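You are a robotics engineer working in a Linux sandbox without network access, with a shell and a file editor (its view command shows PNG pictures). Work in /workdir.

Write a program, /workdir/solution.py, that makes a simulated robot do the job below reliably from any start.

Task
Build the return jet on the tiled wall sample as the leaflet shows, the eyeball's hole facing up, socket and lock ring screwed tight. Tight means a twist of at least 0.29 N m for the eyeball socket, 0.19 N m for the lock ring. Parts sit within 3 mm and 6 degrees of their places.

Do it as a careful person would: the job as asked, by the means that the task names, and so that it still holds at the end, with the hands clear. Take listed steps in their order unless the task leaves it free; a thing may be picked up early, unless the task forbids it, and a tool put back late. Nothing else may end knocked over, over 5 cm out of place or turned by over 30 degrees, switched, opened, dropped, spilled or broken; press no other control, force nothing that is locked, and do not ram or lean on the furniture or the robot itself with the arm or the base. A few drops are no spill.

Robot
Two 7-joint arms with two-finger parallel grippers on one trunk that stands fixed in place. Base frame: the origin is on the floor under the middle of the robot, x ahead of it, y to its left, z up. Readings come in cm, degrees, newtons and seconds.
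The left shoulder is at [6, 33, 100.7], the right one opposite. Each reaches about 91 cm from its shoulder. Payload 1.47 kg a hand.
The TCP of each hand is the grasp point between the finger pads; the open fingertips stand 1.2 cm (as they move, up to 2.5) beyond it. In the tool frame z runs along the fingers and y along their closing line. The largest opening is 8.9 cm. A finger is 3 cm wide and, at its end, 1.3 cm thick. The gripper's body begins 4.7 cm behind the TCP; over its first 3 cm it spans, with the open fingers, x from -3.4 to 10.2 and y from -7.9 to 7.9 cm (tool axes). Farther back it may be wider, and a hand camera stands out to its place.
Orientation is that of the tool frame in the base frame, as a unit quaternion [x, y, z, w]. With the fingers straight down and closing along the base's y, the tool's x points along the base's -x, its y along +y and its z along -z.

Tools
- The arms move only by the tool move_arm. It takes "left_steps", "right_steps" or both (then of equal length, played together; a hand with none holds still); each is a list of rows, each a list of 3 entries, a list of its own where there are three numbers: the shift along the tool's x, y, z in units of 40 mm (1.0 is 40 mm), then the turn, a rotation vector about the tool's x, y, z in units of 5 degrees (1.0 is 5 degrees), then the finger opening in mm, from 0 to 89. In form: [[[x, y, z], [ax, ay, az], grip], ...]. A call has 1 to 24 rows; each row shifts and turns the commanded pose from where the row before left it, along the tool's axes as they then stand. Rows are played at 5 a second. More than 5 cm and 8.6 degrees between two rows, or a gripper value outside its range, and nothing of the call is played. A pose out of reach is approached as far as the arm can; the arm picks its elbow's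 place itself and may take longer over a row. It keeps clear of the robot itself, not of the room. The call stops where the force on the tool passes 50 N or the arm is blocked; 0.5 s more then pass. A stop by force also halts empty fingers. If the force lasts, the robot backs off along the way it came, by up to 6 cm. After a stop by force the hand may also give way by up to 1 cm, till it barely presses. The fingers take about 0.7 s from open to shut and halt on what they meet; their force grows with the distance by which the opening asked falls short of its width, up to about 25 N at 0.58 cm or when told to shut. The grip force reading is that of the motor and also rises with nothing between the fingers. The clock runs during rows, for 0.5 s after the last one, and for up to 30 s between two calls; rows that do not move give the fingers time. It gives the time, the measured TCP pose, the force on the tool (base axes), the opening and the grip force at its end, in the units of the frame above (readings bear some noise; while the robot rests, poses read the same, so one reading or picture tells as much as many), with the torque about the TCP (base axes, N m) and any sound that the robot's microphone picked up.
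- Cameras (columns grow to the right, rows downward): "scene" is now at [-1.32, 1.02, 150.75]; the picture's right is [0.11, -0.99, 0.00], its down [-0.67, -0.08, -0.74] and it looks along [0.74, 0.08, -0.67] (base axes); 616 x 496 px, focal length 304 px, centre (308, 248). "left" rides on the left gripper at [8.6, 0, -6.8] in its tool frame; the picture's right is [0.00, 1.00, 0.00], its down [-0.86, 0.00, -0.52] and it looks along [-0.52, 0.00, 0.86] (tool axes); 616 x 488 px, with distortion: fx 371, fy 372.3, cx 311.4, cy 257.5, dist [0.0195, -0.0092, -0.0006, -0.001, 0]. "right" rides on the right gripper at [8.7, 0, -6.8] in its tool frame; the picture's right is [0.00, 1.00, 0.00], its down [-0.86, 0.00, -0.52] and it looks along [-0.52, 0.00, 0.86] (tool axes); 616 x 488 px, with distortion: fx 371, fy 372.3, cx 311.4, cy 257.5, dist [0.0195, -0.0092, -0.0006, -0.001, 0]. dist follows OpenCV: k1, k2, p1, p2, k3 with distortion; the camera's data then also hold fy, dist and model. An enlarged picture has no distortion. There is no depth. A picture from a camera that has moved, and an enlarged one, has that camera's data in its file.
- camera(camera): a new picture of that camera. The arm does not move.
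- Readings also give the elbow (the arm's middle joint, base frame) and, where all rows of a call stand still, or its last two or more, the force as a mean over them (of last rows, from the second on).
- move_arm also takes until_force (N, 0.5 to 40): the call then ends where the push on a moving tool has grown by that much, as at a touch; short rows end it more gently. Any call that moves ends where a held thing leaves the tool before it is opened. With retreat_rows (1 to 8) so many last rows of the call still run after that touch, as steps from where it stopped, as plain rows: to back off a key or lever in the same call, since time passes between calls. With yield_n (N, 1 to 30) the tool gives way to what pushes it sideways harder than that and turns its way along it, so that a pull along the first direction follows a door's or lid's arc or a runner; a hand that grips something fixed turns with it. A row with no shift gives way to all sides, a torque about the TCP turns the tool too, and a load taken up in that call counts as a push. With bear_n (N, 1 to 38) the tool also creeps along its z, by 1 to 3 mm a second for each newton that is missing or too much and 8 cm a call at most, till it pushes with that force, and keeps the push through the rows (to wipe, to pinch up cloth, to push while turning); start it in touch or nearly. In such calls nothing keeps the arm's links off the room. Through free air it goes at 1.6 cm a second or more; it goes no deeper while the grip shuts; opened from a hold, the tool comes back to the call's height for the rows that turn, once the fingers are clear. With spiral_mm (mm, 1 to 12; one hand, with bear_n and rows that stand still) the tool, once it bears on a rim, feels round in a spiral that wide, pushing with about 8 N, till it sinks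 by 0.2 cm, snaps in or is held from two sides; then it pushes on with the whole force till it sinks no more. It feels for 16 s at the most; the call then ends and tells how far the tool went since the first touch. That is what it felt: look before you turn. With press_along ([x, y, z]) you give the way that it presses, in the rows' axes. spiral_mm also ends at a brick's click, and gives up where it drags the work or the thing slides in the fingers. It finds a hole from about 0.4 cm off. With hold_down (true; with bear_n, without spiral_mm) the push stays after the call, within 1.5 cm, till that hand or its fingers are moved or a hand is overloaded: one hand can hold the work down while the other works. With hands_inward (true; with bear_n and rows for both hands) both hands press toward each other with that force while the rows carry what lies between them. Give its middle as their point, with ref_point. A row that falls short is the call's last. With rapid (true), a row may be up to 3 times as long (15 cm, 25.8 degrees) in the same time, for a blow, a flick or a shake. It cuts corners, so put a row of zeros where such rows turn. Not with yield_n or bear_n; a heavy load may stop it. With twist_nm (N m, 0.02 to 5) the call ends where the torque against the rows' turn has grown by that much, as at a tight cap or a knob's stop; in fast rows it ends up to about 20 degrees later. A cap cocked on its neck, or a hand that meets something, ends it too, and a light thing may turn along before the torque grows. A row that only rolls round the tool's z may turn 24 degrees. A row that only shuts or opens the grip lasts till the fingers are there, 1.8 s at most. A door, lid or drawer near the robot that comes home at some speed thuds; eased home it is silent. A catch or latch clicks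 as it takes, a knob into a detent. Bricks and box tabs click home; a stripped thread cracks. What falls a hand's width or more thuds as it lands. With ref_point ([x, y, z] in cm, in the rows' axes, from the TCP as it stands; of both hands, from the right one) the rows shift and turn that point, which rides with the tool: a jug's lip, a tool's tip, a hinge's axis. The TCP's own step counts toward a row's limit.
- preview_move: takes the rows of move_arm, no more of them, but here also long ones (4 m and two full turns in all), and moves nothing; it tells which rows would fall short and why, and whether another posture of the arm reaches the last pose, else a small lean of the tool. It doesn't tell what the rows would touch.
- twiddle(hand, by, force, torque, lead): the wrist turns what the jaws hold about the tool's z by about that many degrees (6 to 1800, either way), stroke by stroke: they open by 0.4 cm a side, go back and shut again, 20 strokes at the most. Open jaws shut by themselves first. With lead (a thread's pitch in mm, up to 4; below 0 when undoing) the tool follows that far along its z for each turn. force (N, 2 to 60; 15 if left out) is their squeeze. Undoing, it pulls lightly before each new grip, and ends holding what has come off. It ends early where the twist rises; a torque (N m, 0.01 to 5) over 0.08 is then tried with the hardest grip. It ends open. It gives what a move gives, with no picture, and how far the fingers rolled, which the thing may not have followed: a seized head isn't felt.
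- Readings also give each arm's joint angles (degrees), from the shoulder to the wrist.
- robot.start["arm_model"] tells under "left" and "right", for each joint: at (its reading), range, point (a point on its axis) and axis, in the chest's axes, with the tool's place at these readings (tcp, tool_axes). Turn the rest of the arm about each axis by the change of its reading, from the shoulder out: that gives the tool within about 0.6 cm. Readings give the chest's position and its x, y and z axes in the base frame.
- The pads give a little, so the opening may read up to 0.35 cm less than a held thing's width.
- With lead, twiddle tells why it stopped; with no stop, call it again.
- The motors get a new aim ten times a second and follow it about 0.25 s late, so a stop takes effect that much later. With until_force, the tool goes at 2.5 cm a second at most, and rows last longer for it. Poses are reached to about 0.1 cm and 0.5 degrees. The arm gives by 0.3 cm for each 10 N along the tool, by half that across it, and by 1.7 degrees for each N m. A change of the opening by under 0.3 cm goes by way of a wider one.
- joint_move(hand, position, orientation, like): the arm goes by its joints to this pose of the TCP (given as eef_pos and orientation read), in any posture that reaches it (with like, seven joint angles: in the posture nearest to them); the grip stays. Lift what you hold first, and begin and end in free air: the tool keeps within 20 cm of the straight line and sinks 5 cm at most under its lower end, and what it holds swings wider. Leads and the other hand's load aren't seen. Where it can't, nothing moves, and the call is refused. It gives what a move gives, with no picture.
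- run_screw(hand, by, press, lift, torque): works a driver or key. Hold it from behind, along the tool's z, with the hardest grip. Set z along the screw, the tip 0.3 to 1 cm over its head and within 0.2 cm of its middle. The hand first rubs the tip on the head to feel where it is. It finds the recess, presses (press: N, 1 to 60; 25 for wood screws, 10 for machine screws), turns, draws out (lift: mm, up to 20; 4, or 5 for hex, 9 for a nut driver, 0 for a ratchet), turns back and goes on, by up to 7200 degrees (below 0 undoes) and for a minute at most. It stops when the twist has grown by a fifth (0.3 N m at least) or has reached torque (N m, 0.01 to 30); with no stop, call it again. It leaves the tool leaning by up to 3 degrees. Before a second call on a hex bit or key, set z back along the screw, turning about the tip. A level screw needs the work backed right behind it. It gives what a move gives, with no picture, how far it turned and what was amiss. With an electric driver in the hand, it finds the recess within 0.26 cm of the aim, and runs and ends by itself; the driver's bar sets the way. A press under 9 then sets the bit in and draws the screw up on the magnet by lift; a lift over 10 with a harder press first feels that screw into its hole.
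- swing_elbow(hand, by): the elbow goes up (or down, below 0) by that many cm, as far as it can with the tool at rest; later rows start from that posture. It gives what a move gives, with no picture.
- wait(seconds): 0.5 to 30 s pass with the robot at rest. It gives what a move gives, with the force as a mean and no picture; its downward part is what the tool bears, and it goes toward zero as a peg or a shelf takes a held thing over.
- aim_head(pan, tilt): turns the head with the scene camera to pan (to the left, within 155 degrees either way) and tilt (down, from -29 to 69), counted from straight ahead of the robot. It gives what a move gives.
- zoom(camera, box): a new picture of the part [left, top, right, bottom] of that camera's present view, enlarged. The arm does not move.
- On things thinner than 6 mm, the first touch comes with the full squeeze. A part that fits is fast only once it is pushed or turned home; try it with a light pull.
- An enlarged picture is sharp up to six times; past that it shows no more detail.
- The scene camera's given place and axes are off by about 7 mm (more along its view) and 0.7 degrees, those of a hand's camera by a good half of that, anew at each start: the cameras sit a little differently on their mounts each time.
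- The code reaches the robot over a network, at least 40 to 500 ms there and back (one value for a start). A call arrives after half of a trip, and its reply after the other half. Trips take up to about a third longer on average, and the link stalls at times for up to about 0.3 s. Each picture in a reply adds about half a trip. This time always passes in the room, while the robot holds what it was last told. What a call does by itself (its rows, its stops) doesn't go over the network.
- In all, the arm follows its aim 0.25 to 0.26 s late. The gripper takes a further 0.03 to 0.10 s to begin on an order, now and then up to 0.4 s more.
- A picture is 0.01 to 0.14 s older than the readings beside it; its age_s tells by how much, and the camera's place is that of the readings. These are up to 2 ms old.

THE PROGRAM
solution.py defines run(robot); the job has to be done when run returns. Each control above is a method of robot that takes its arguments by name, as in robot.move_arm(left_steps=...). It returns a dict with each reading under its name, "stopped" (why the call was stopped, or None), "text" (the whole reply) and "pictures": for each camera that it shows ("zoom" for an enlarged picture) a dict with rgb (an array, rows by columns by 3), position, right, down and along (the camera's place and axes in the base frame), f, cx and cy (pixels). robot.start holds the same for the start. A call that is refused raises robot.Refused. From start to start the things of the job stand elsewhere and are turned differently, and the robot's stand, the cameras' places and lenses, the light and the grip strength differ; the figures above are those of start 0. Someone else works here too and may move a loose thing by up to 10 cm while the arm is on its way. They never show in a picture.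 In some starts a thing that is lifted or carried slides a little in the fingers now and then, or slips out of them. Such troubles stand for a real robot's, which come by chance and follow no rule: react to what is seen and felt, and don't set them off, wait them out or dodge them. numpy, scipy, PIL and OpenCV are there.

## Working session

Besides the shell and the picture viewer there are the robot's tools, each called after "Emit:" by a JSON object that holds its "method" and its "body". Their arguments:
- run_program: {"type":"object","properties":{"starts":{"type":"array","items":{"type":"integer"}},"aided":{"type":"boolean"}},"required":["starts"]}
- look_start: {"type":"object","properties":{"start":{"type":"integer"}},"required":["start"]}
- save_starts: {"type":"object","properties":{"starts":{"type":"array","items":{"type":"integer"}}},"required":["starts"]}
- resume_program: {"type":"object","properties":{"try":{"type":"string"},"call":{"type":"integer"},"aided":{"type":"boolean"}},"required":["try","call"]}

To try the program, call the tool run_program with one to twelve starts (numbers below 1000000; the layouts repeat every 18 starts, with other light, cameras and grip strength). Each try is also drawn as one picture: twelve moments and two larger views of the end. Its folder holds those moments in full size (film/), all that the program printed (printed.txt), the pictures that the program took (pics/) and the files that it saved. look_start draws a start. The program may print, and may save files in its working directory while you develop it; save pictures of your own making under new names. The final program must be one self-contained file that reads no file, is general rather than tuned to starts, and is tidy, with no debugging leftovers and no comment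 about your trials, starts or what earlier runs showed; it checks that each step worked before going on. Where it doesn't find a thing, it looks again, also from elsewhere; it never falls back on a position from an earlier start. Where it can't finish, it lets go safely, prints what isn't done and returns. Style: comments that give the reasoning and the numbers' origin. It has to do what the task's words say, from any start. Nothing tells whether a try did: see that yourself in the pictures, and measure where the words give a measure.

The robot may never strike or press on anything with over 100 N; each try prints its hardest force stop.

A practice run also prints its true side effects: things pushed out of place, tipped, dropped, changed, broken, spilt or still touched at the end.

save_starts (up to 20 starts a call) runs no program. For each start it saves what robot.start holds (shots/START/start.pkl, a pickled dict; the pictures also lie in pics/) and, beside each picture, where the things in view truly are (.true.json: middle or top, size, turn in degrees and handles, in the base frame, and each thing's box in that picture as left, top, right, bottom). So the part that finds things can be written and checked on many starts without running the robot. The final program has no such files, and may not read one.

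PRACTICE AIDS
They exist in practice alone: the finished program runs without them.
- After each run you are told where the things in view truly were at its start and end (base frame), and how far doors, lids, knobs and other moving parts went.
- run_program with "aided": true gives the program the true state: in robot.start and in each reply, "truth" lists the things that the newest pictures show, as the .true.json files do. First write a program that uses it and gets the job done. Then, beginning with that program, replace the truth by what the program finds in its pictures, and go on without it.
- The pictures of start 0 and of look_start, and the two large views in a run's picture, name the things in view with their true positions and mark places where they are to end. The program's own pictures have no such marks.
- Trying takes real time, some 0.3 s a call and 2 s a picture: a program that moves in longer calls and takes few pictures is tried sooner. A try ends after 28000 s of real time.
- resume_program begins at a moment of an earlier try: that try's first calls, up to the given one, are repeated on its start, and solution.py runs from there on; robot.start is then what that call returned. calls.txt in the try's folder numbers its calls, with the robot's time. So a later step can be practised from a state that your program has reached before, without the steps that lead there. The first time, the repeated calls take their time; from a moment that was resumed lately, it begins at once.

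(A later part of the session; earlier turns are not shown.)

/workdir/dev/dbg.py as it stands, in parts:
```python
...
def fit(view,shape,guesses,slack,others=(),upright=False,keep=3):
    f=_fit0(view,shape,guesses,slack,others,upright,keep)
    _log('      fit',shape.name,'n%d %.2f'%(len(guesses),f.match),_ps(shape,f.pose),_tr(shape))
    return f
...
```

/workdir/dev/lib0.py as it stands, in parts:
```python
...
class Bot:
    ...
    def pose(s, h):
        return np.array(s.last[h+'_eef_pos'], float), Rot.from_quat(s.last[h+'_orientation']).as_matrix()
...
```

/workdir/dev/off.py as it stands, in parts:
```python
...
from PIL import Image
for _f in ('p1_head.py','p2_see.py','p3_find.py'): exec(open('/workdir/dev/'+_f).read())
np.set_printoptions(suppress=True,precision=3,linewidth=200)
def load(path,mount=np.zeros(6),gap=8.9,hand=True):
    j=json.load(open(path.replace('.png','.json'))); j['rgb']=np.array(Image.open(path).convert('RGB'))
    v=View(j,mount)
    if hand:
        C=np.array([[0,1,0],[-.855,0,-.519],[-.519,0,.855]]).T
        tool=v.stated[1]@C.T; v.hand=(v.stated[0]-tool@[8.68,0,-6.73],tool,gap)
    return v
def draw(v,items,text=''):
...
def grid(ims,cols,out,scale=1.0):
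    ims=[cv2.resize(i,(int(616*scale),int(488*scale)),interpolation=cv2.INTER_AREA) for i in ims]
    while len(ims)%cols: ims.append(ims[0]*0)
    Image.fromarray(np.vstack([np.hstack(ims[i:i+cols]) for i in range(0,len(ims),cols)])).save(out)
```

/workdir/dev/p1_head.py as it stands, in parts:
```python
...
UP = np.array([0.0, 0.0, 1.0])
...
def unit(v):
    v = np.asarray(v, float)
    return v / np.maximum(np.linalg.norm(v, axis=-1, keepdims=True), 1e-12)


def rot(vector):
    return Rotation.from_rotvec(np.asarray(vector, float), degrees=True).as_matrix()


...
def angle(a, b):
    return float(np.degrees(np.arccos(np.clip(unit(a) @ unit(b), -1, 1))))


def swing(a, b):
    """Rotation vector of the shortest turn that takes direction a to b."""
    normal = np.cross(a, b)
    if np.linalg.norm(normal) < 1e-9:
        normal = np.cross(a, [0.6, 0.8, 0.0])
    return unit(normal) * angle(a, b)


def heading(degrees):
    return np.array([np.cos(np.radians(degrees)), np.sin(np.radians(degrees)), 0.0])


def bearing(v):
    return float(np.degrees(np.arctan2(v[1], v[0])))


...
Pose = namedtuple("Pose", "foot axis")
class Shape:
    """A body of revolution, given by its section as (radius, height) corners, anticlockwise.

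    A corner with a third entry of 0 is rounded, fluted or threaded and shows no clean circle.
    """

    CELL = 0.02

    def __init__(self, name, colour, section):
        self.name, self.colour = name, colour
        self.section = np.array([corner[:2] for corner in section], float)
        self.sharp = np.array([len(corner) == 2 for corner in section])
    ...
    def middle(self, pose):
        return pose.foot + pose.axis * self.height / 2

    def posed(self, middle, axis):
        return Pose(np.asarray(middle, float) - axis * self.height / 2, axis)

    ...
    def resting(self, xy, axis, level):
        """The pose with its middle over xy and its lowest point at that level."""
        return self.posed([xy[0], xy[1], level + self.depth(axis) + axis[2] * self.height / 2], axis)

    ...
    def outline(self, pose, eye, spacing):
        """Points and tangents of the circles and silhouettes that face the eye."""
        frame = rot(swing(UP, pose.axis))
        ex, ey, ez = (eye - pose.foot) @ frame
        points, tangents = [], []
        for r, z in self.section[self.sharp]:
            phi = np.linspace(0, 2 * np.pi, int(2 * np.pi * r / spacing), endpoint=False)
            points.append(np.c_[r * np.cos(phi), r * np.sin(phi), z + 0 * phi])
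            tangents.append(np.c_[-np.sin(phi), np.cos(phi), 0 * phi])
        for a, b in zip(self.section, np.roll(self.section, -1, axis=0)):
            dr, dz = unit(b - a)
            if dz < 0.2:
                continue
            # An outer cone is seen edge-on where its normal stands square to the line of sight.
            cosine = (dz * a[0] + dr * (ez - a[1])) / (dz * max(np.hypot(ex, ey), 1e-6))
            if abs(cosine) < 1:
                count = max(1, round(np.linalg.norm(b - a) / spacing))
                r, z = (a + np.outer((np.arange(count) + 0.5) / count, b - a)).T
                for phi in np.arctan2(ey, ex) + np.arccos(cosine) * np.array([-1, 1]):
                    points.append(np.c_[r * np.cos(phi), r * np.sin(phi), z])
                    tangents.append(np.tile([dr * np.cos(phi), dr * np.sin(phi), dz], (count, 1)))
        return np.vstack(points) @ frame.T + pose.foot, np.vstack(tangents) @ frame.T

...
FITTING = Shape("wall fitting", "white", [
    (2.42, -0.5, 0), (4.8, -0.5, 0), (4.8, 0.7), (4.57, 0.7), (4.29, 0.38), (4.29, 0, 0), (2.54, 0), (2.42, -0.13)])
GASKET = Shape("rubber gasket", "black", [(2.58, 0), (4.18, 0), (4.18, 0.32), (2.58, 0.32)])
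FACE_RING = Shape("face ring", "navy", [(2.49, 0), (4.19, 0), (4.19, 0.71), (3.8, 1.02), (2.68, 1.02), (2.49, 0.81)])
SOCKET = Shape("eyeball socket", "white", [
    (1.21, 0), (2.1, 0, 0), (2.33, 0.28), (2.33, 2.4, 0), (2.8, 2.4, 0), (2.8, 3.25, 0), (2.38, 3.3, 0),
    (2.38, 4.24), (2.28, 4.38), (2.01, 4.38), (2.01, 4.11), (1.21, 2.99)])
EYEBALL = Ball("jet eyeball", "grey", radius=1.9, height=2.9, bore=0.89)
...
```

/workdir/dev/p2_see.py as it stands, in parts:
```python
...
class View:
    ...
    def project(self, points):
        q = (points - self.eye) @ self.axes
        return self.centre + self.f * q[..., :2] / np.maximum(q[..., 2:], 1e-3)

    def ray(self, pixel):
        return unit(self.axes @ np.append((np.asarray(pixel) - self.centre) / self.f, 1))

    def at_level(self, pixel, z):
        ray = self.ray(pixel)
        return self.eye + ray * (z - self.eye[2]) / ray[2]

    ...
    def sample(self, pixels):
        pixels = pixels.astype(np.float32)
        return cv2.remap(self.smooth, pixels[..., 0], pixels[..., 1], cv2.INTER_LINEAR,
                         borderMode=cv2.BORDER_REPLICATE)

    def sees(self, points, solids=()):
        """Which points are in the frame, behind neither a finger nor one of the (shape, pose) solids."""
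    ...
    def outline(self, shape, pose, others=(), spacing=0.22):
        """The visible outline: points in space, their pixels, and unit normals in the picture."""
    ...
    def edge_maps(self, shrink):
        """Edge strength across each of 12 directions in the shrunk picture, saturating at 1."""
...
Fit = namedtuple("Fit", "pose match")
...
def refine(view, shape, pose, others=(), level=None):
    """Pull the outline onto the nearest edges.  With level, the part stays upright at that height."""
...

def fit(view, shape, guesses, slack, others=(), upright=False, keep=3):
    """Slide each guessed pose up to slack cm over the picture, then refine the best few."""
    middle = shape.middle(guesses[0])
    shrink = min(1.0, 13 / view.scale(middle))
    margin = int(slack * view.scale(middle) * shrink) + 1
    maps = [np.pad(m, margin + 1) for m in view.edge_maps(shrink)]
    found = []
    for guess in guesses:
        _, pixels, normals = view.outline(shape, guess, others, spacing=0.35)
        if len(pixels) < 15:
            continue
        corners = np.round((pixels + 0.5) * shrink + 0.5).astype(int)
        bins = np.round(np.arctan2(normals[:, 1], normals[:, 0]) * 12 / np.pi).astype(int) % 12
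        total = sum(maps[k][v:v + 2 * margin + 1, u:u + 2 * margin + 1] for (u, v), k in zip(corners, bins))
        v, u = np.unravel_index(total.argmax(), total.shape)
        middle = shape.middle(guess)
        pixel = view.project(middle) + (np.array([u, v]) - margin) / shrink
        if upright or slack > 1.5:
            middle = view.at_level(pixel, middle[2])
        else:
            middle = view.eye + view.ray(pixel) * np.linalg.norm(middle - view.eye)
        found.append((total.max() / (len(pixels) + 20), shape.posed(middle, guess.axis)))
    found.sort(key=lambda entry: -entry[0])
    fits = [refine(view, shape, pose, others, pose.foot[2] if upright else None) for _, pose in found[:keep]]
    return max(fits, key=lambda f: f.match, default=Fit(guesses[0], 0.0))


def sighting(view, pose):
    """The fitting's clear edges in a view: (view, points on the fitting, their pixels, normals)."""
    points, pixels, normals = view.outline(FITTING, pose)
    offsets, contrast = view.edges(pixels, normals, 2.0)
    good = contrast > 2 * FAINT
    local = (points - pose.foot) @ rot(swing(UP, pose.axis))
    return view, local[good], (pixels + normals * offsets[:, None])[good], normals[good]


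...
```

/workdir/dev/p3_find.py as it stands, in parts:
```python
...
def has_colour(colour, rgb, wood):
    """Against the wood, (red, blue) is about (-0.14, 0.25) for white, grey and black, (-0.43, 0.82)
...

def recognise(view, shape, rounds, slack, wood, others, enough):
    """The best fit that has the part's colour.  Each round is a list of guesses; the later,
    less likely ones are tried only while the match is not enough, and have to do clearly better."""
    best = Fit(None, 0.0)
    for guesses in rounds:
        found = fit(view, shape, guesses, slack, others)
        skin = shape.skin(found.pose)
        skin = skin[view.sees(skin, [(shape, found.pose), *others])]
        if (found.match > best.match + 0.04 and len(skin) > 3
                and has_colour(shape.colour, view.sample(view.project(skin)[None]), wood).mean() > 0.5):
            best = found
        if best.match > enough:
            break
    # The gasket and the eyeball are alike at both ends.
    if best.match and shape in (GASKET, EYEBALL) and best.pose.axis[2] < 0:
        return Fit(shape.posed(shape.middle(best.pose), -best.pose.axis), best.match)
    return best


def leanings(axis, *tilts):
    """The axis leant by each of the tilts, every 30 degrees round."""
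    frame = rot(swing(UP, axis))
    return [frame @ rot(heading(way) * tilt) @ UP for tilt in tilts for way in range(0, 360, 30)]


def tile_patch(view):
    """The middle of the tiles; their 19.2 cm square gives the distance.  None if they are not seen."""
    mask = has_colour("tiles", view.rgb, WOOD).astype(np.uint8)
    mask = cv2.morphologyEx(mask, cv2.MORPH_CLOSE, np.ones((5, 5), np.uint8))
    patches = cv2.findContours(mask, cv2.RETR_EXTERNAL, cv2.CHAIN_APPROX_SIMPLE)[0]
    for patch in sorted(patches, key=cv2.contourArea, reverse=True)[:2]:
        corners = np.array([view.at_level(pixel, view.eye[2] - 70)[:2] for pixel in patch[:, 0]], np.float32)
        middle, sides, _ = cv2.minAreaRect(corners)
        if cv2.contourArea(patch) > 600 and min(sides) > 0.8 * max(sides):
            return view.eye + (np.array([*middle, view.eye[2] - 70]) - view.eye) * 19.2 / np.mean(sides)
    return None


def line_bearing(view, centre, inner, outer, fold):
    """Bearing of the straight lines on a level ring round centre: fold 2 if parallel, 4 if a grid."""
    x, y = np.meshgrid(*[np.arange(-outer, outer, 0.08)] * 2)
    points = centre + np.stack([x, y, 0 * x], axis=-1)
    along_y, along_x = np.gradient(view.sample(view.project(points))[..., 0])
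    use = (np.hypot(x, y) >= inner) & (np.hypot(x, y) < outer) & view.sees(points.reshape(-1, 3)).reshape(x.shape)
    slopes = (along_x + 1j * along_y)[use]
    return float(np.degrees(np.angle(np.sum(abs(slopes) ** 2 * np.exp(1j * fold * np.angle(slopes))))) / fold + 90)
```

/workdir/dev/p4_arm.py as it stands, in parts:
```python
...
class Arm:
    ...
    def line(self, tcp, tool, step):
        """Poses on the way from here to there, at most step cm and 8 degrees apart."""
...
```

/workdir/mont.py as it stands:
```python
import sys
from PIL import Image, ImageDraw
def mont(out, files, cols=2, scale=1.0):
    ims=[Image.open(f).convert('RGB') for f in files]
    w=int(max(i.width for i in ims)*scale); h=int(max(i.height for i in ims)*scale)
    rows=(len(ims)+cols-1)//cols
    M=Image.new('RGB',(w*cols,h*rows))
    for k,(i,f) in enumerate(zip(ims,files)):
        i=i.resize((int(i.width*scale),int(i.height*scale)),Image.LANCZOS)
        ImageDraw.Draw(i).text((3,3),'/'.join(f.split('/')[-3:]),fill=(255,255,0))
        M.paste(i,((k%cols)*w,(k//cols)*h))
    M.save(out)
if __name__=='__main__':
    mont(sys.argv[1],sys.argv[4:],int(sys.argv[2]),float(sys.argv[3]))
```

View /workdir/tmp/a.png

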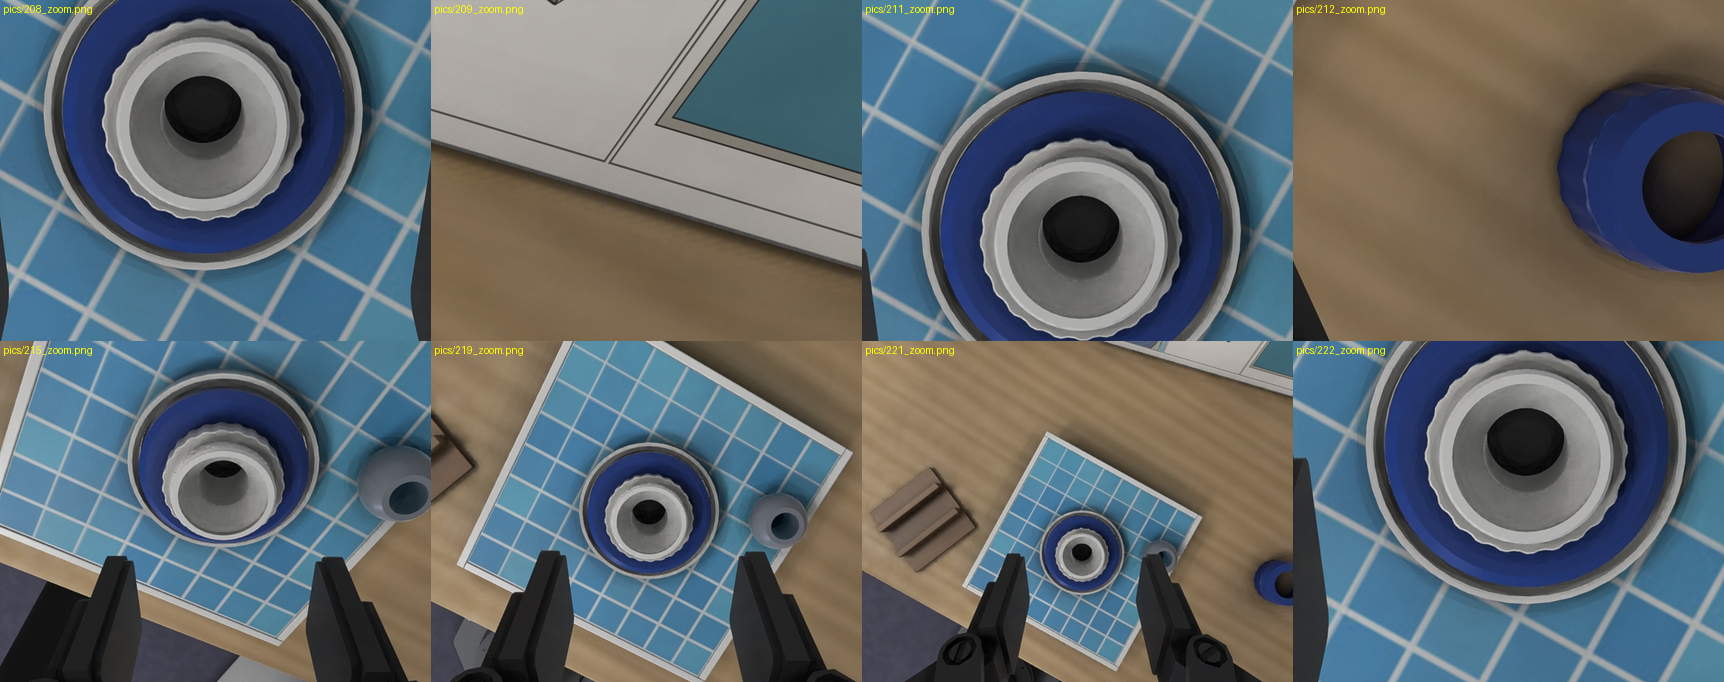

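```bash
cd /workdir/runs/022_start2/pics; python3 /workdir/mont.py /workdir/tmp/a.png 4 0.7 170_zoom.png 181_zoom.png 185_zoom.png 188_zoom.png 189_zoom.png 195_zoom.png 196_zoom.png 201_zoom.png; head -5 ../calls.txt; sed -n '150,156p' ../calls.txt | cut -c1-200
```

```text
1 1.1 s move_arm
2 4.5 s joint_move
3 5.5 s move_arm
4 8.9 s joint_move
5 10.1 s aim_head
150 228.8 s move_arm
151 228.9 s zoom
152 231.1 s move_arm
153 232.5 s move_arm
154 233.2 s move_arm
155 233.3 s zoom
156 235.4 s move_arm
```

View /workdir/tmp/a.png

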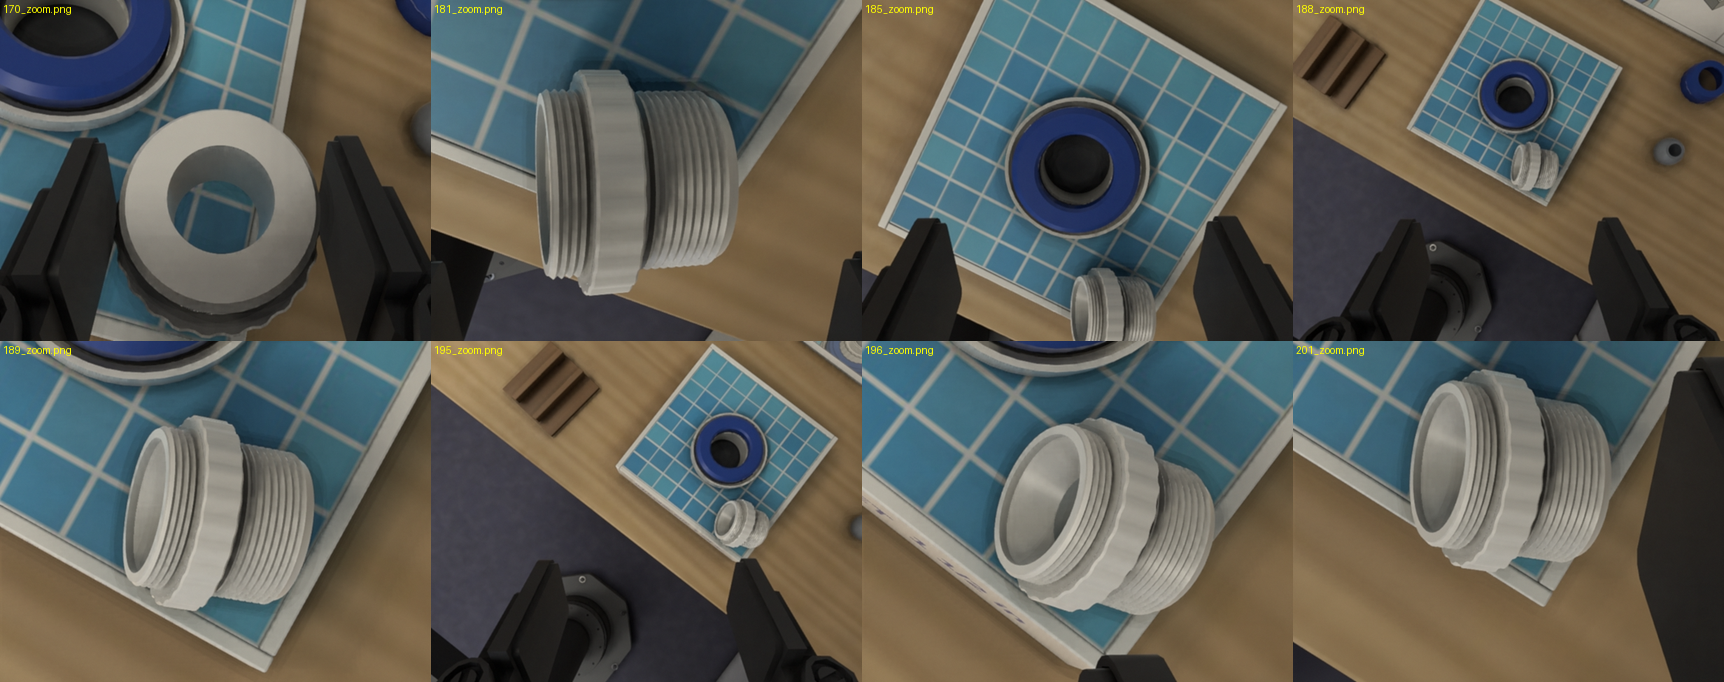

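```bash
cd /workdir/dev; cat > t1.py <<'E'
from off import *
D=pickle.load(open('/workdir/runs/022_start2/state2.pkl','rb'))
mount,wood,_=D['arms'][0]; foot=D['foot']
others=[(FITTING,Pose(foot,UP)),(FACE_RING,Pose(foot+UP*.37,UP))]
ims=[]
for n in (181,189,196,201,208,213):
    v=load('/workdir/runs/022_start2/pics/%d_zoom.png'%n,mount,7.0)
    t=time.time()
    axes=[rot(heading(w)*77.5)@UP for w in range(0,360,15)]
    g=[SOCKET.resting([58.9,-6.0],a,foot[2]-.3) for a in axes]
    f=fit(v,SOCKET,g,2.0,others,keep=6)
    print(n,f.match,SOCKET.middle(f.pose),angle(f.pose.axis,UP),bearing(f.pose.axis),time.time()-t)
    ims.append(draw(v,[(SOCKET,f.pose,others)],'%d %.2f'%(n,f.match)))
grid(ims,3,'/workdir/tmp/a.png',0.9)
E
python3 t1.py
```

```text
181 0.5515873015873016 [58.355 -6.583 80.411] 76.14337749898529 104.31685379462836 0.8065996170043945
189 0.5407725321888412 [60.219 -7.101 80.648] 76.08261902722262 0.30693105936243575 0.9540863037109375
196 0.6373626373626373 [58.456 -6.345 80.744] 76.87965978808924 109.62202295765906 0.9111850261688232
201 0.5173745173745173 [58.639 -6.393 80.988] 76.511066002993 118.00834754595698 0.8587517738342285
208 0.48951048951048953 [58.458 -6.495 80.57 ] 78.91314272545499 105.84281744898479 0.9215705394744873
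213 0.5185185185185185 [58.388 -6.302 80.195] 78.08113295666237 107.5502222988022 0.8576173782348633
```

View /workdir/tmp/a.png

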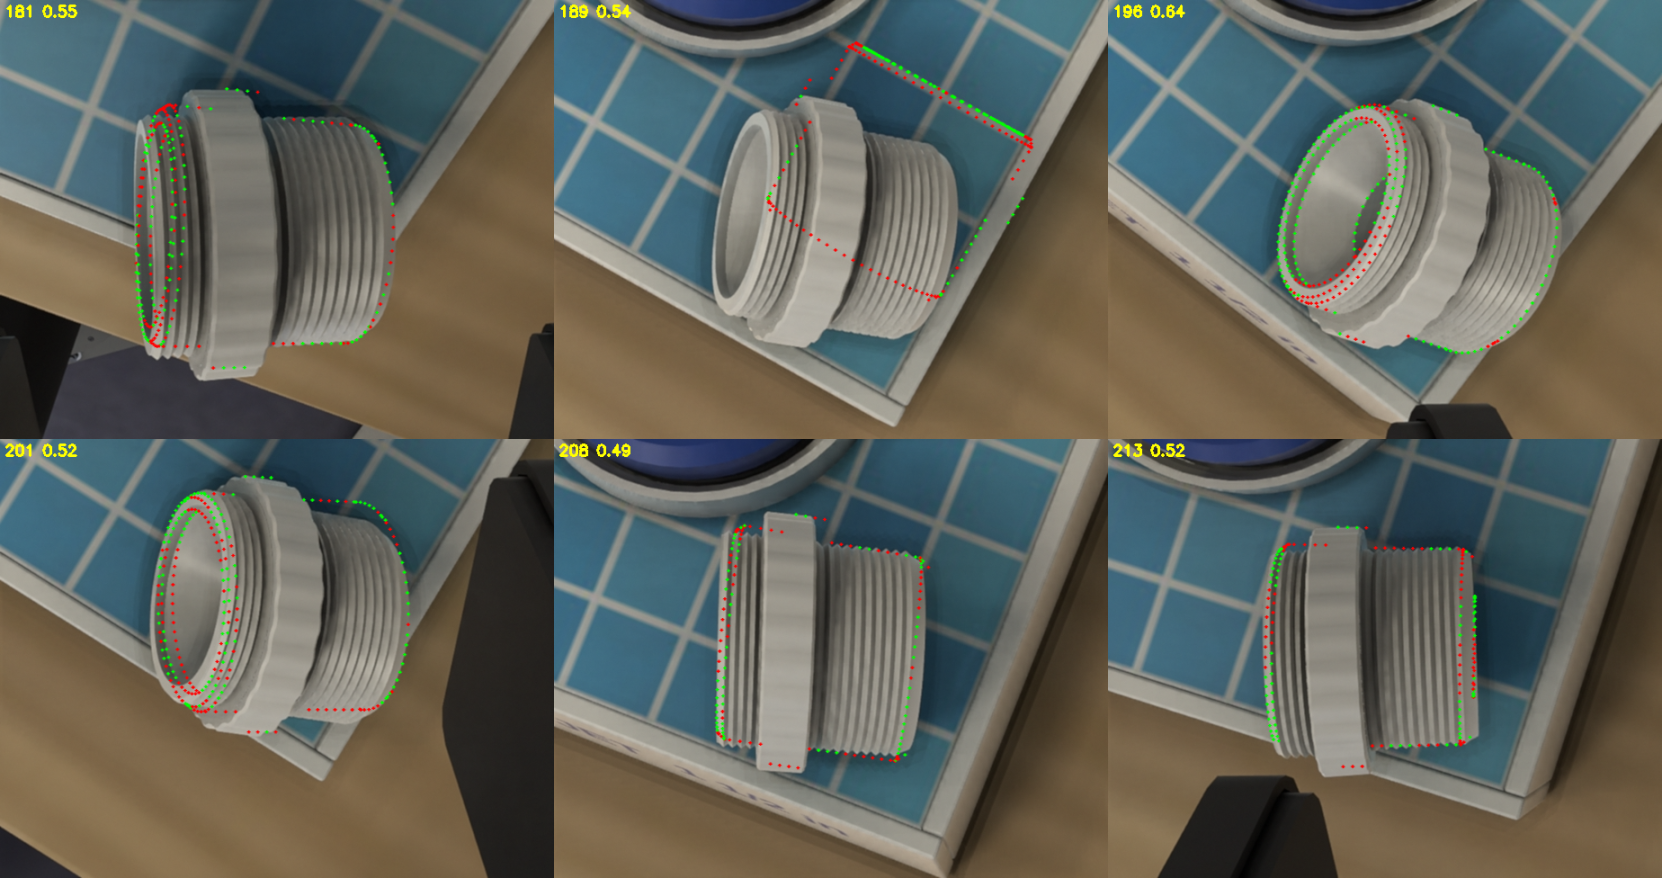

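```bash
cd /workdir/dev; cat > t2.py <<'E'
from off import *
D=pickle.load(open('/workdir/runs/022_start2/state2.pkl','rb'))
mount,wood,_=D['arms'][0]; foot=D['foot']
ims=[]
axis=rot(heading(105-90+180)*-77.3)@UP
print(axis,bearing(axis))
axis=np.array([np.sin(np.radians(77.3))*np.cos(np.radians(106)),np.sin(np.radians(77.3))*np.sin(np.radians(106)),np.cos(np.radians(77.3))])
pose=SOCKET.posed([58.42,-6.42,80.68],axis)
for n in (208,213):
    v=load('/workdir/runs/022_start2/pics/%d_zoom.png'%n,mount,7.0)
    side=unit(np.cross(axis,v.eye-SOCKET.middle(pose)))
    print(n,angle(axis,v.eye-SOCKET.middle(pose)),np.linalg.norm(v.eye-pose.foot))
    r,z=np.meshgrid(np.arange(-3.5,3.5,1/130),np.arange(5.2,-0.8,-1/130))
    P=pose.foot+r[...,None]*side+z[...,None]*axis
    px=v.project(P).astype(np.float32)
    im=cv2.remap(v.rgb,px[...,0],px[...,1],cv2.INTER_CUBIC)
    for s in (1,-1):
        pts=np.c_[(s*SOCKET.section[:,0]+3.5)*130,(5.2-SOCKET.section[:,1])*130].astype(np.int32)
        cv2.polylines(im,[pts],True,(255,0,0),1)
    for k in np.arange(0,5,0.5): cv2.line(im,(0,int((5.2-k)*130)),(30,int((5.2-k)*130)),(255,255,0),1); cv2.putText(im,str(k),(30,int((5.2-k)*130)),0,0.5,(255,255,0),1)
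    ims.append(im)
Image.fromarray(np.hstack(ims)).save('/workdir/tmp/a.png')
E
python3 t2.py
```

```text
[ 0.252 -0.942  0.22 ] -75.0
208 88.61432921664837 33.17317332177253
213 93.65126534893604 32.52521053411891
```

View /workdir/tmp/a.png

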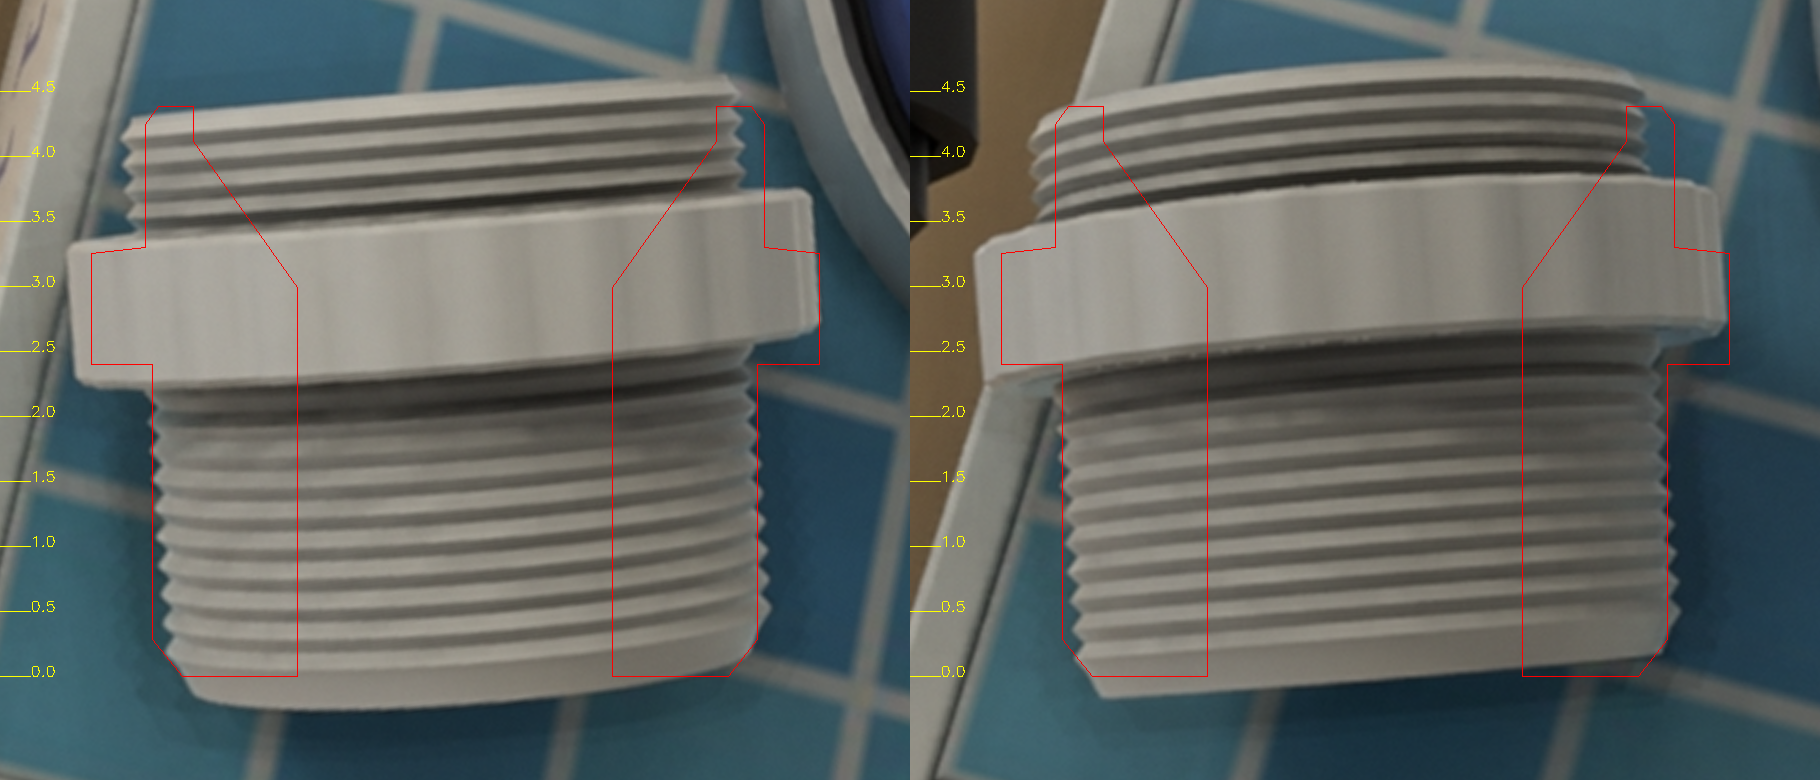

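```bash
cd /workdir/dev; mkdir -p bak; cp p*.py bak/; python3 - <<'E'
import re
s=open('p1_head.py').read()
s=s.replace("A corner with a third entry of 0 is rounded, fluted or threaded and shows no clean circle.","A corner with a third entry of 0 is rounded, fluted or threaded: a clean line only from the side.")
s=s.replace("""        for r, z in self.section[self.sharp]:
""","""        for r, z in self.section[self.sharp | (abs(ez - self.height / 2) < 0.6 * np.hypot(ex, ey))]:
""")
s=s.replace("""    (1.21, 0), (2.1, 0, 0), (2.33, 0.28), (2.33, 2.4, 0), (2.8, 2.4, 0), (2.8, 3.25, 0), (2.38, 3.3, 0),
    (2.38, 4.24), (2.28, 4.38),""","""    (1.21, 0), (2.13, 0, 0), (2.31, 0.28), (2.28, 2.43, 0), (2.85, 2.43, 0), (2.85, 3.5, 0), (2.33, 3.5, 0),
    (2.38, 4.24), (2.28, 4.38),""")
open('p1_head.py','w').write(s)
E
cat > t1.py <<'E'
from off import *
D=pickle.load(open('/workdir/runs/022_start2/state2.pkl','rb'))
mount,wood,_=D['arms'][0]; foot=D['foot']
others=[(FITTING,Pose(foot,UP)),(FACE_RING,Pose(foot+UP*.37,UP))]
ims=[]
for n in (181,189,196,201,208,213):
    v=load('/workdir/runs/022_start2/pics/%d_zoom.png'%n,mount,7.0)
    t=time.time()
    axes=[rot(heading(w)*77.5)@UP for w in range(5,360,15)]
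    g=[SOCKET.resting([58.9,-6.0],a,foot[2]-.3) for a in axes]
    f=fit(v,SOCKET,g,2.0,others,keep=6)
    print(n,f.match,SOCKET.middle(f.pose),angle(f.pose.axis,UP),bearing(f.pose.axis),time.time()-t)
    ims.append(draw(v,[(SOCKET,f.pose,others)],'%d %.2f'%(n,f.match)))
grid(ims,3,'/workdir/tmp/a.png',0.9)
E
python3 t1.py
```

```text
181 0.8125 [58.438 -6.42  80.747] 76.76530437512108 110.70379800751917 1.3044207096099854
189 0.7911547911547911 [58.38  -6.382 80.77 ] 76.76770716433133 110.67962444344649 1.5511040687561035
196 0.908745247148289 [58.434 -6.347 80.78 ] 76.7357596775909 110.7434441537752 1.2351477146148682
201 0.7807881773399015 [58.437 -6.386 80.783] 76.85664108126768 110.6740571076397 1.3398182392120361
208 0.8170731707317073 [58.341 -6.409 80.812] 76.75047197757092 110.59621273234879 0.9892549514770508
213 0.7485029940119761 [58.379 -6.473 80.77 ] 77.63266809990343 110.69462192922599 1.0426146984100342
```

View /workdir/tmp/a.png

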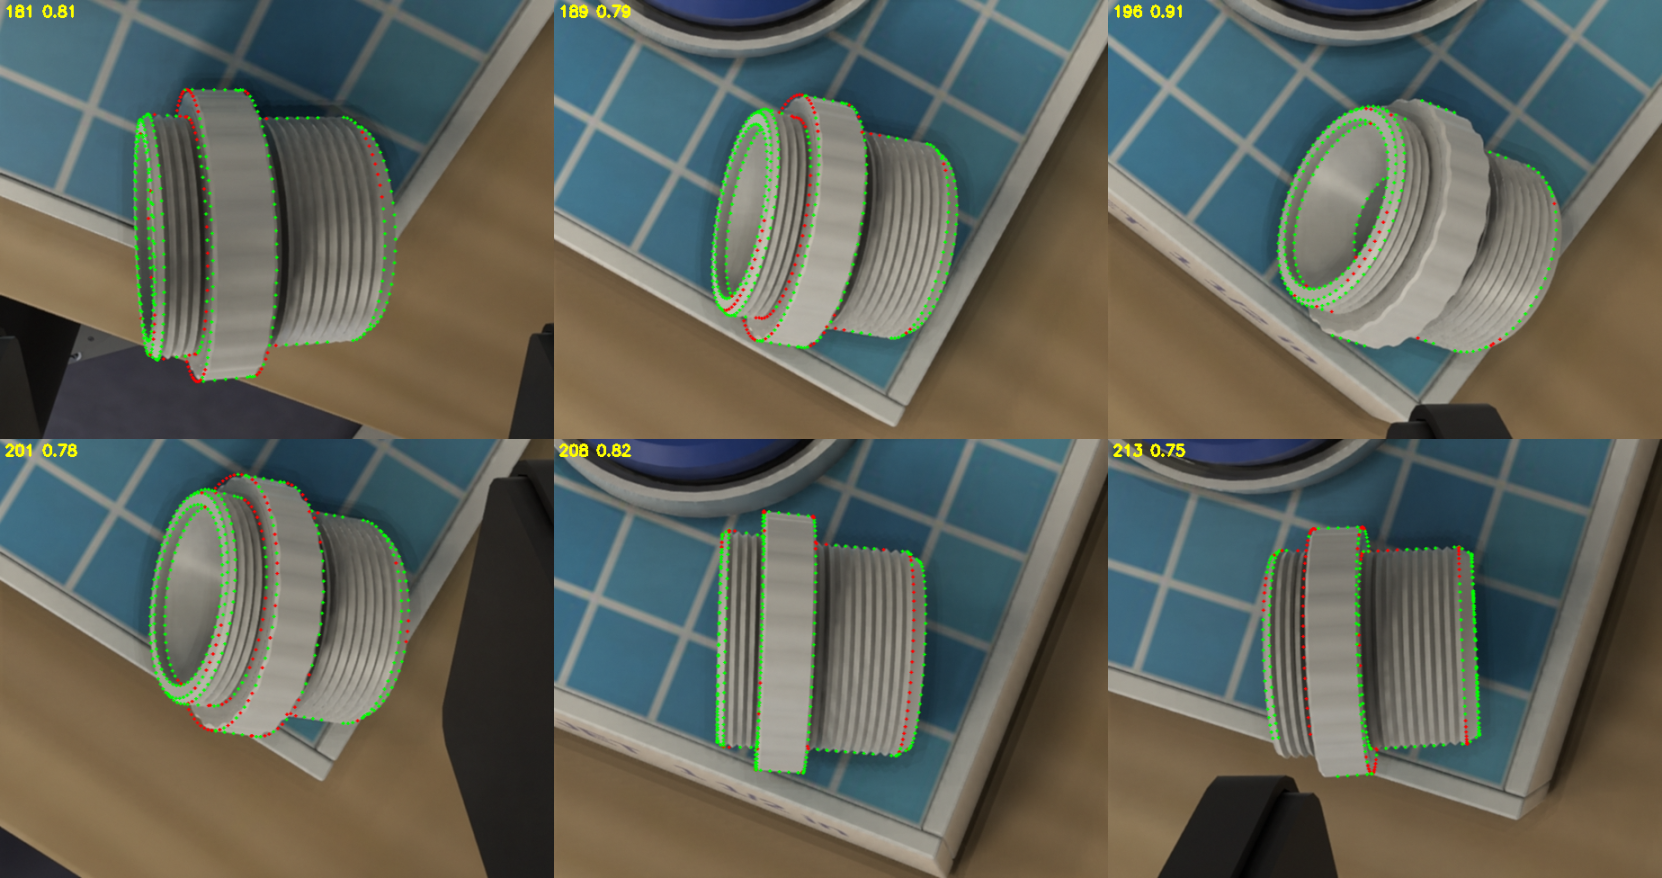

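```bash
cd /workdir/dev; python3 - <<'E'
s=open('p2_see.py').read()
a=s.index('def fit(view'); b=s.index('def sighting')
s=s[:a]+'''def leanings(axis, *tilts):
    """The axis leant by each of the tilts, all round, some 25 degrees apart and six ways at least."""
    frame = rot(swing(UP, axis))
    return [frame @ rot(heading(way) * tilt) @ UP for tilt in tilts
            for way in np.linspace(0, 360, max(6, round(15 * np.sin(np.radians(tilt)))), endpoint=False)]


def fits(view, shape, guesses, slack, others=(), upright=False):
    """Slide each guessed pose up to slack cm over the picture, then refine the best few."""
    scale = view.scale(shape.middle(guesses[0]))
    shrink = min(1.0, 13 / scale)
    border = int(slack * scale * shrink) + 2
    maps = [np.pad(m, border) for m in view.edge_maps(shrink)]

    def slide(guess, reach):
        _, pixels, normals = view.outline(shape, guess, others, spacing=0.35)
        if len(pixels) < 15:
            return 0.0, guess
        margin = int(reach * scale * shrink) + 1
        corners = np.round((pixels + 0.5) * shrink - 0.5).astype(int) + border - margin
        bins = np.round(np.arctan2(normals[:, 1], normals[:, 0]) * 12 / np.pi).astype(int) % 12
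        total = sum(maps[k][v:v + 2 * margin + 1, u:u + 2 * margin + 1] for (u, v), k in zip(corners, bins))
        v, u = np.unravel_index(total.argmax(), total.shape)
        middle = shape.middle(guess)
        pixel = view.project(middle) + (np.array([u, v]) - margin) / shrink
        if upright or reach > 1.5:
            middle = view.at_level(pixel, middle[2])
        else:
            middle = view.eye + view.ray(pixel) * np.linalg.norm(middle - view.eye)
        return total.max() / (len(pixels) + 20), shape.posed(middle, guess.axis)

    def climb(pose):
        """Guesses from all round are up to 17 degrees off, too far for refining: close in first."""
        for tilt in (12, 8, 4):
            middle = shape.middle(pose)
            near = [shape.posed(middle, axis) for axis in (pose.axis, *leanings(pose.axis, tilt))]
            near += [Pose(pose.foot + (middle - view.eye) * tilt * k / 300, pose.axis) for k in (-1, 1)]
            pose = max((slide(guess, min(slack, 0.6)) for guess in near), key=lambda entry: entry[0])[1]
        return pose

    ranked = [pose for _, pose in sorted((slide(guess, slack) for guess in guesses), key=lambda entry: -entry[0])]
    best = map(climb, ranked[:6]) if len(ranked) > 30 else ranked[:3]
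    return [refine(view, shape, pose, others, pose.foot[2] if upright else None) for pose in best]


def fit(*arguments, **options):
    return max(fits(*arguments, **options), key=lambda found: found.match)


'''+s[b:]
open('p2_see.py','w').write(s)

s=open('p3_find.py').read()
a=s.index('def recognise'); b=s.index('def tile_patch')
s=s[:a]+'''def recognise(view, shape, rounds, slack, wood, others, enough):
    """The best fit that has the part's colour.  Each round is a list of guesses; the later,
    less likely ones are tried only while the match is not enough, and have to do clearly better."""
    def coloured(found):
        skin = shape.skin(found.pose)
        skin = skin[view.sees(skin, [(shape, found.pose), *others])]
        return len(skin) > 3 and has_colour(shape.colour, view.sample(view.project(skin)[None]), wood).mean() > 0.5

    best = Fit(None, 0.0)
    for guesses in rounds:
        found = max(filter(coloured, fits(view, shape, guesses, slack, others)), key=lambda f: f.match, default=best)
        if found.match > best.match + 0.04:
            best = found
        if best.match > enough:
            break
    # The gasket and the eyeball are alike at both ends.
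    if best.match and shape in (GASKET, EYEBALL) and best.pose.axis[2] < 0:
        return Fit(shape.posed(shape.middle(best.pose), -best.pose.axis), best.match)
    return best


def all_round(axis):
    """Directions spread over the whole sphere."""
    return [axis, -axis, *leanings(axis, 12, 30, 53, 77, 100, 125, 150, 168)]


'''+s[b:]
open('p3_find.py','w').write(s)
E
cat > t1.py <<'E'
from off import *
D=pickle.load(open('/workdir/runs/022_start2/state2.pkl','rb'))
mount,wood,_=D['arms'][0]; foot=D['foot']
others=[(FITTING,Pose(foot,UP)),(FACE_RING,Pose(foot+UP*.37,UP))]
ims=[]
print(len(all_round(UP)))
for n in (181,189,196,201,208,213):
    v=load('/workdir/runs/022_start2/pics/%d_zoom.png'%n,mount,7.0)
    t=time.time()
    g=[SOCKET.resting([58.9,-6.0],a,foot[2]-.3) for a in all_round(UP)]
    F=fits(v,SOCKET,g,2.0,others); f=max(F,key=lambda f:f.match)
    print(n,np.array([x.match for x in F]),SOCKET.middle(f.pose),angle(f.pose.axis,UP),bearing(f.pose.axis),time.time()-t)
E
python3 t1.py
```

```text
82
181 [0.46  0.805 0.425 0.455 0.367 0.377] [58.438 -6.42  80.748] 76.78003993646281 110.70405768789631 3.088254451751709
189 [0.493 0.794 0.796 0.366 0.4   0.487] [58.38  -6.382 80.772] 76.76846787240953 110.67853370738972 3.3469958305358887
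196 [0.916 0.468 0.913 0.553 0.747 0.537] [58.434 -6.347 80.782] 76.73754382653165 110.74540167605858 2.901026725769043
201 [0.786 0.517 0.331 0.539 0.393 0.379] [58.437 -6.385 80.784] 76.86754190648581 110.67735971223051 3.133927345275879
208 [0.811 0.548 0.395 0.37  0.412 0.815] [58.34  -6.41  80.817] 76.72477989635203 110.60104032830922 3.238924264907837
213 [0.664 0.45  0.501 0.403 0.658 0.309] [58.363 -6.427 80.753] 76.07429780114744 110.1693410176574 3.046351909637451
```

```bash
cd /workdir; ls shots; ls runs; ls runs/022_start2/film | head -20; python3 mont.py tmp/a.png 3 0.9 shots/0/pics/000_scene.png shots/5/pics/000_scene.png shots/11/pics/000_scene.png; python3 - <<'E'
import json,glob
for s in range(18):
    T=json.load(open('/workdir/shots/%d/pics/000_scene.true.json'%s))
    T=T if isinstance(T,list) else T.get('things',T)
    print(s,' | '.join('%s %s'%(t['name'][:6],t['centre'][:2]) for t in T))
E
```

```text
0
1
10
11
12
13
14
15
16
17
2
3
4
5
6
7
8
9
001_start0
003_start0
004_start0
005_start7
006_start7
007_start7
008_start7
009_start7
010_start7
011_start7
012_start7
013_start7
014_start0
014_start10
014_start14
014_start15
014_start16
014_start2
014_start4
014_start9
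015_start10
016_start0
016_start14
016_start15
016_start16
016_start2
016_start4
016_start9
017_start7
018_start7
019_start0
019_start10
019_start4
019_start7
020_start4
021_start4
022_start2
022_start7
00_0s.png
01_22s.png
02_44s.png
03_81s.png
04_104s.png
05_135s.png
06_169s.png
07_215s.png
08_270s.png
09_377s.png
10_470s.png
11_541s.png
0 rubber [61.4, 23.7] | face r [82.7, 23.5] | jet ey [66.1, -15.9] | eyebal [62.7, -24.5] | lock r [74.3, -15.3] | scaled [57.0, 82.0] | scrap  [70.5, 78.0] | tiled  [65.5, 0.0]
1 rubber [62.1, 22.7] | face r [81.8, 17.8] | jet ey [66.4, -16.9] | eyebal [58.3, -20.9] | lock r [77.2, -24.7] | gasket [62.1, 22.7] | tiled  [65.5, 0.0]
2 rubber [58.7, 25.7] | face r [73.8, 25.9] | jet ey [70.1, -22.0] | eyebal [61.9, -23.1] | lock r [81.6, -22.0] | scaled [57.0, 82.0] | tiled  [65.5, 0.0] | scrap  [70.5, 78.0]
3 rubber [63.0, 27.0] | face r [80.1, 22.4] | jet ey [69.1, -16.7] | eyebal [56.5, -20.4] | lock r [68.4, -27.9] | gasket [63.0, 27.0] | tiled  [65.5, 0.0]
4 rubber [62.6, 25.8] | face r [75.6, 23.6] | jet ey [72.7, -18.3] | eyebal [60.4, -18.3] | lock r [89.8, -14.6] | tiled  [65.5, 0.0] | gasket [62.6, 25.8]
5 rubber [59.5, 25.6] | face r [77.1, 24.9] | jet ey [67.1, -20.2] | eyebal [57.8, -18.0] | lock r [79.0, -25.3] | gasket [59.5, 25.6] | tiled  [65.5, 0.0]
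6 rubber [58.1, 18.7] | face r [81.9, 19.8] | jet ey [69.7, -15.0] | eyebal [59.8, -18.7] | lock r [69.8, -28.0] | gasket [58.1, 18.7] | tiled  [65.5, 0.0]
7 rubber [58.6, 20.0] | face r [71.1, 24.8] | jet ey [73.0, -15.7] | eyebal [57.8, -22.1] | lock r [74.2, -24.5] | gasket [58.6, 20.0] | tiled  [65.5, 0.0]
8 rubber [56.4, 22.3] | face r [74.6, 25.2] | jet ey [65.8, -17.7] | eyebal [56.7, -17.8] | lock r [69.9, -28.2] | gasket [56.4, 22.3] | tiled  [65.5, 0.0]
9 rubber [57.0, 19.3] | face r [73.6, 23.8] | jet ey [70.9, -23.5] | eyebal [62.0, -21.5] | lock r [80.5, -17.1] | gasket [57.0, 19.3] | tiled  [65.5, 0.0]
10 rubber [63.6, 21.1] | face r [76.9, 20.2] | jet ey [69.4, -24.2] | eyebal [57.2, -20.9] | lock r [77.4, -22.7] | gasket [63.6, 21.1] | tiled  [65.5, 0.0]
11 rubber [58.1, 23.8] | face r [81.8, 20.2] | jet ey [69.9, -19.7] | eyebal [57.7, -23.5] | lock r [76.9, -23.1] | gasket [58.1, 23.8] | tiled  [65.5, 0.0]
12 rubber [60.3, 21.0] | face r [83.9, 23.1] | jet ey [67.9, -17.3] | eyebal [59.9, -21.2] | lock r [75.4, -23.6] | gasket [60.3, 21.0] | tiled  [65.5, 0.0]
13 rubber [63.4, 20.0] | face r [75.8, 26.5] | jet ey [70.1, -25.7] | eyebal [54.0, -18.4] | lock r [80.2, -20.6] | tiled  [65.5, 0.0] | gasket [63.4, 20.0]
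14 rubber [59.5, 19.7] | face r [77.9, 17.3] | jet ey [63.5, -17.4] | eyebal [54.1, -17.5] | lock r [71.2, -27.4] | gasket [59.5, 19.7] | tiled  [65.5, 0.0]
15 rubber [57.5, 19.3] | face r [76.8, 20.8] | jet ey [67.0, -15.5] | eyebal [56.8, -18.4] | lock r [73.6, -24.2] | gasket [57.5, 19.3] | tiled  [65.5, 0.0]
16 rubber [60.6, 21.2] | face r [75.6, 27.7] | jet ey [68.6, -17.7] | eyebal [57.9, -17.6] | lock r [73.6, -25.8] | tiled  [65.5, 0.0] | gasket [60.6, 21.2]
17 rubber [61.4, 23.4] | face r [74.7, 21.4] | jet ey [67.3, -17.4] | eyebal [53.7, -21.9] | lock r [71.4, -28.2] | scaled [57.0, 82.0] | scrap  [70.5, 78.0] | tiled  [65.5, 0.0]
```

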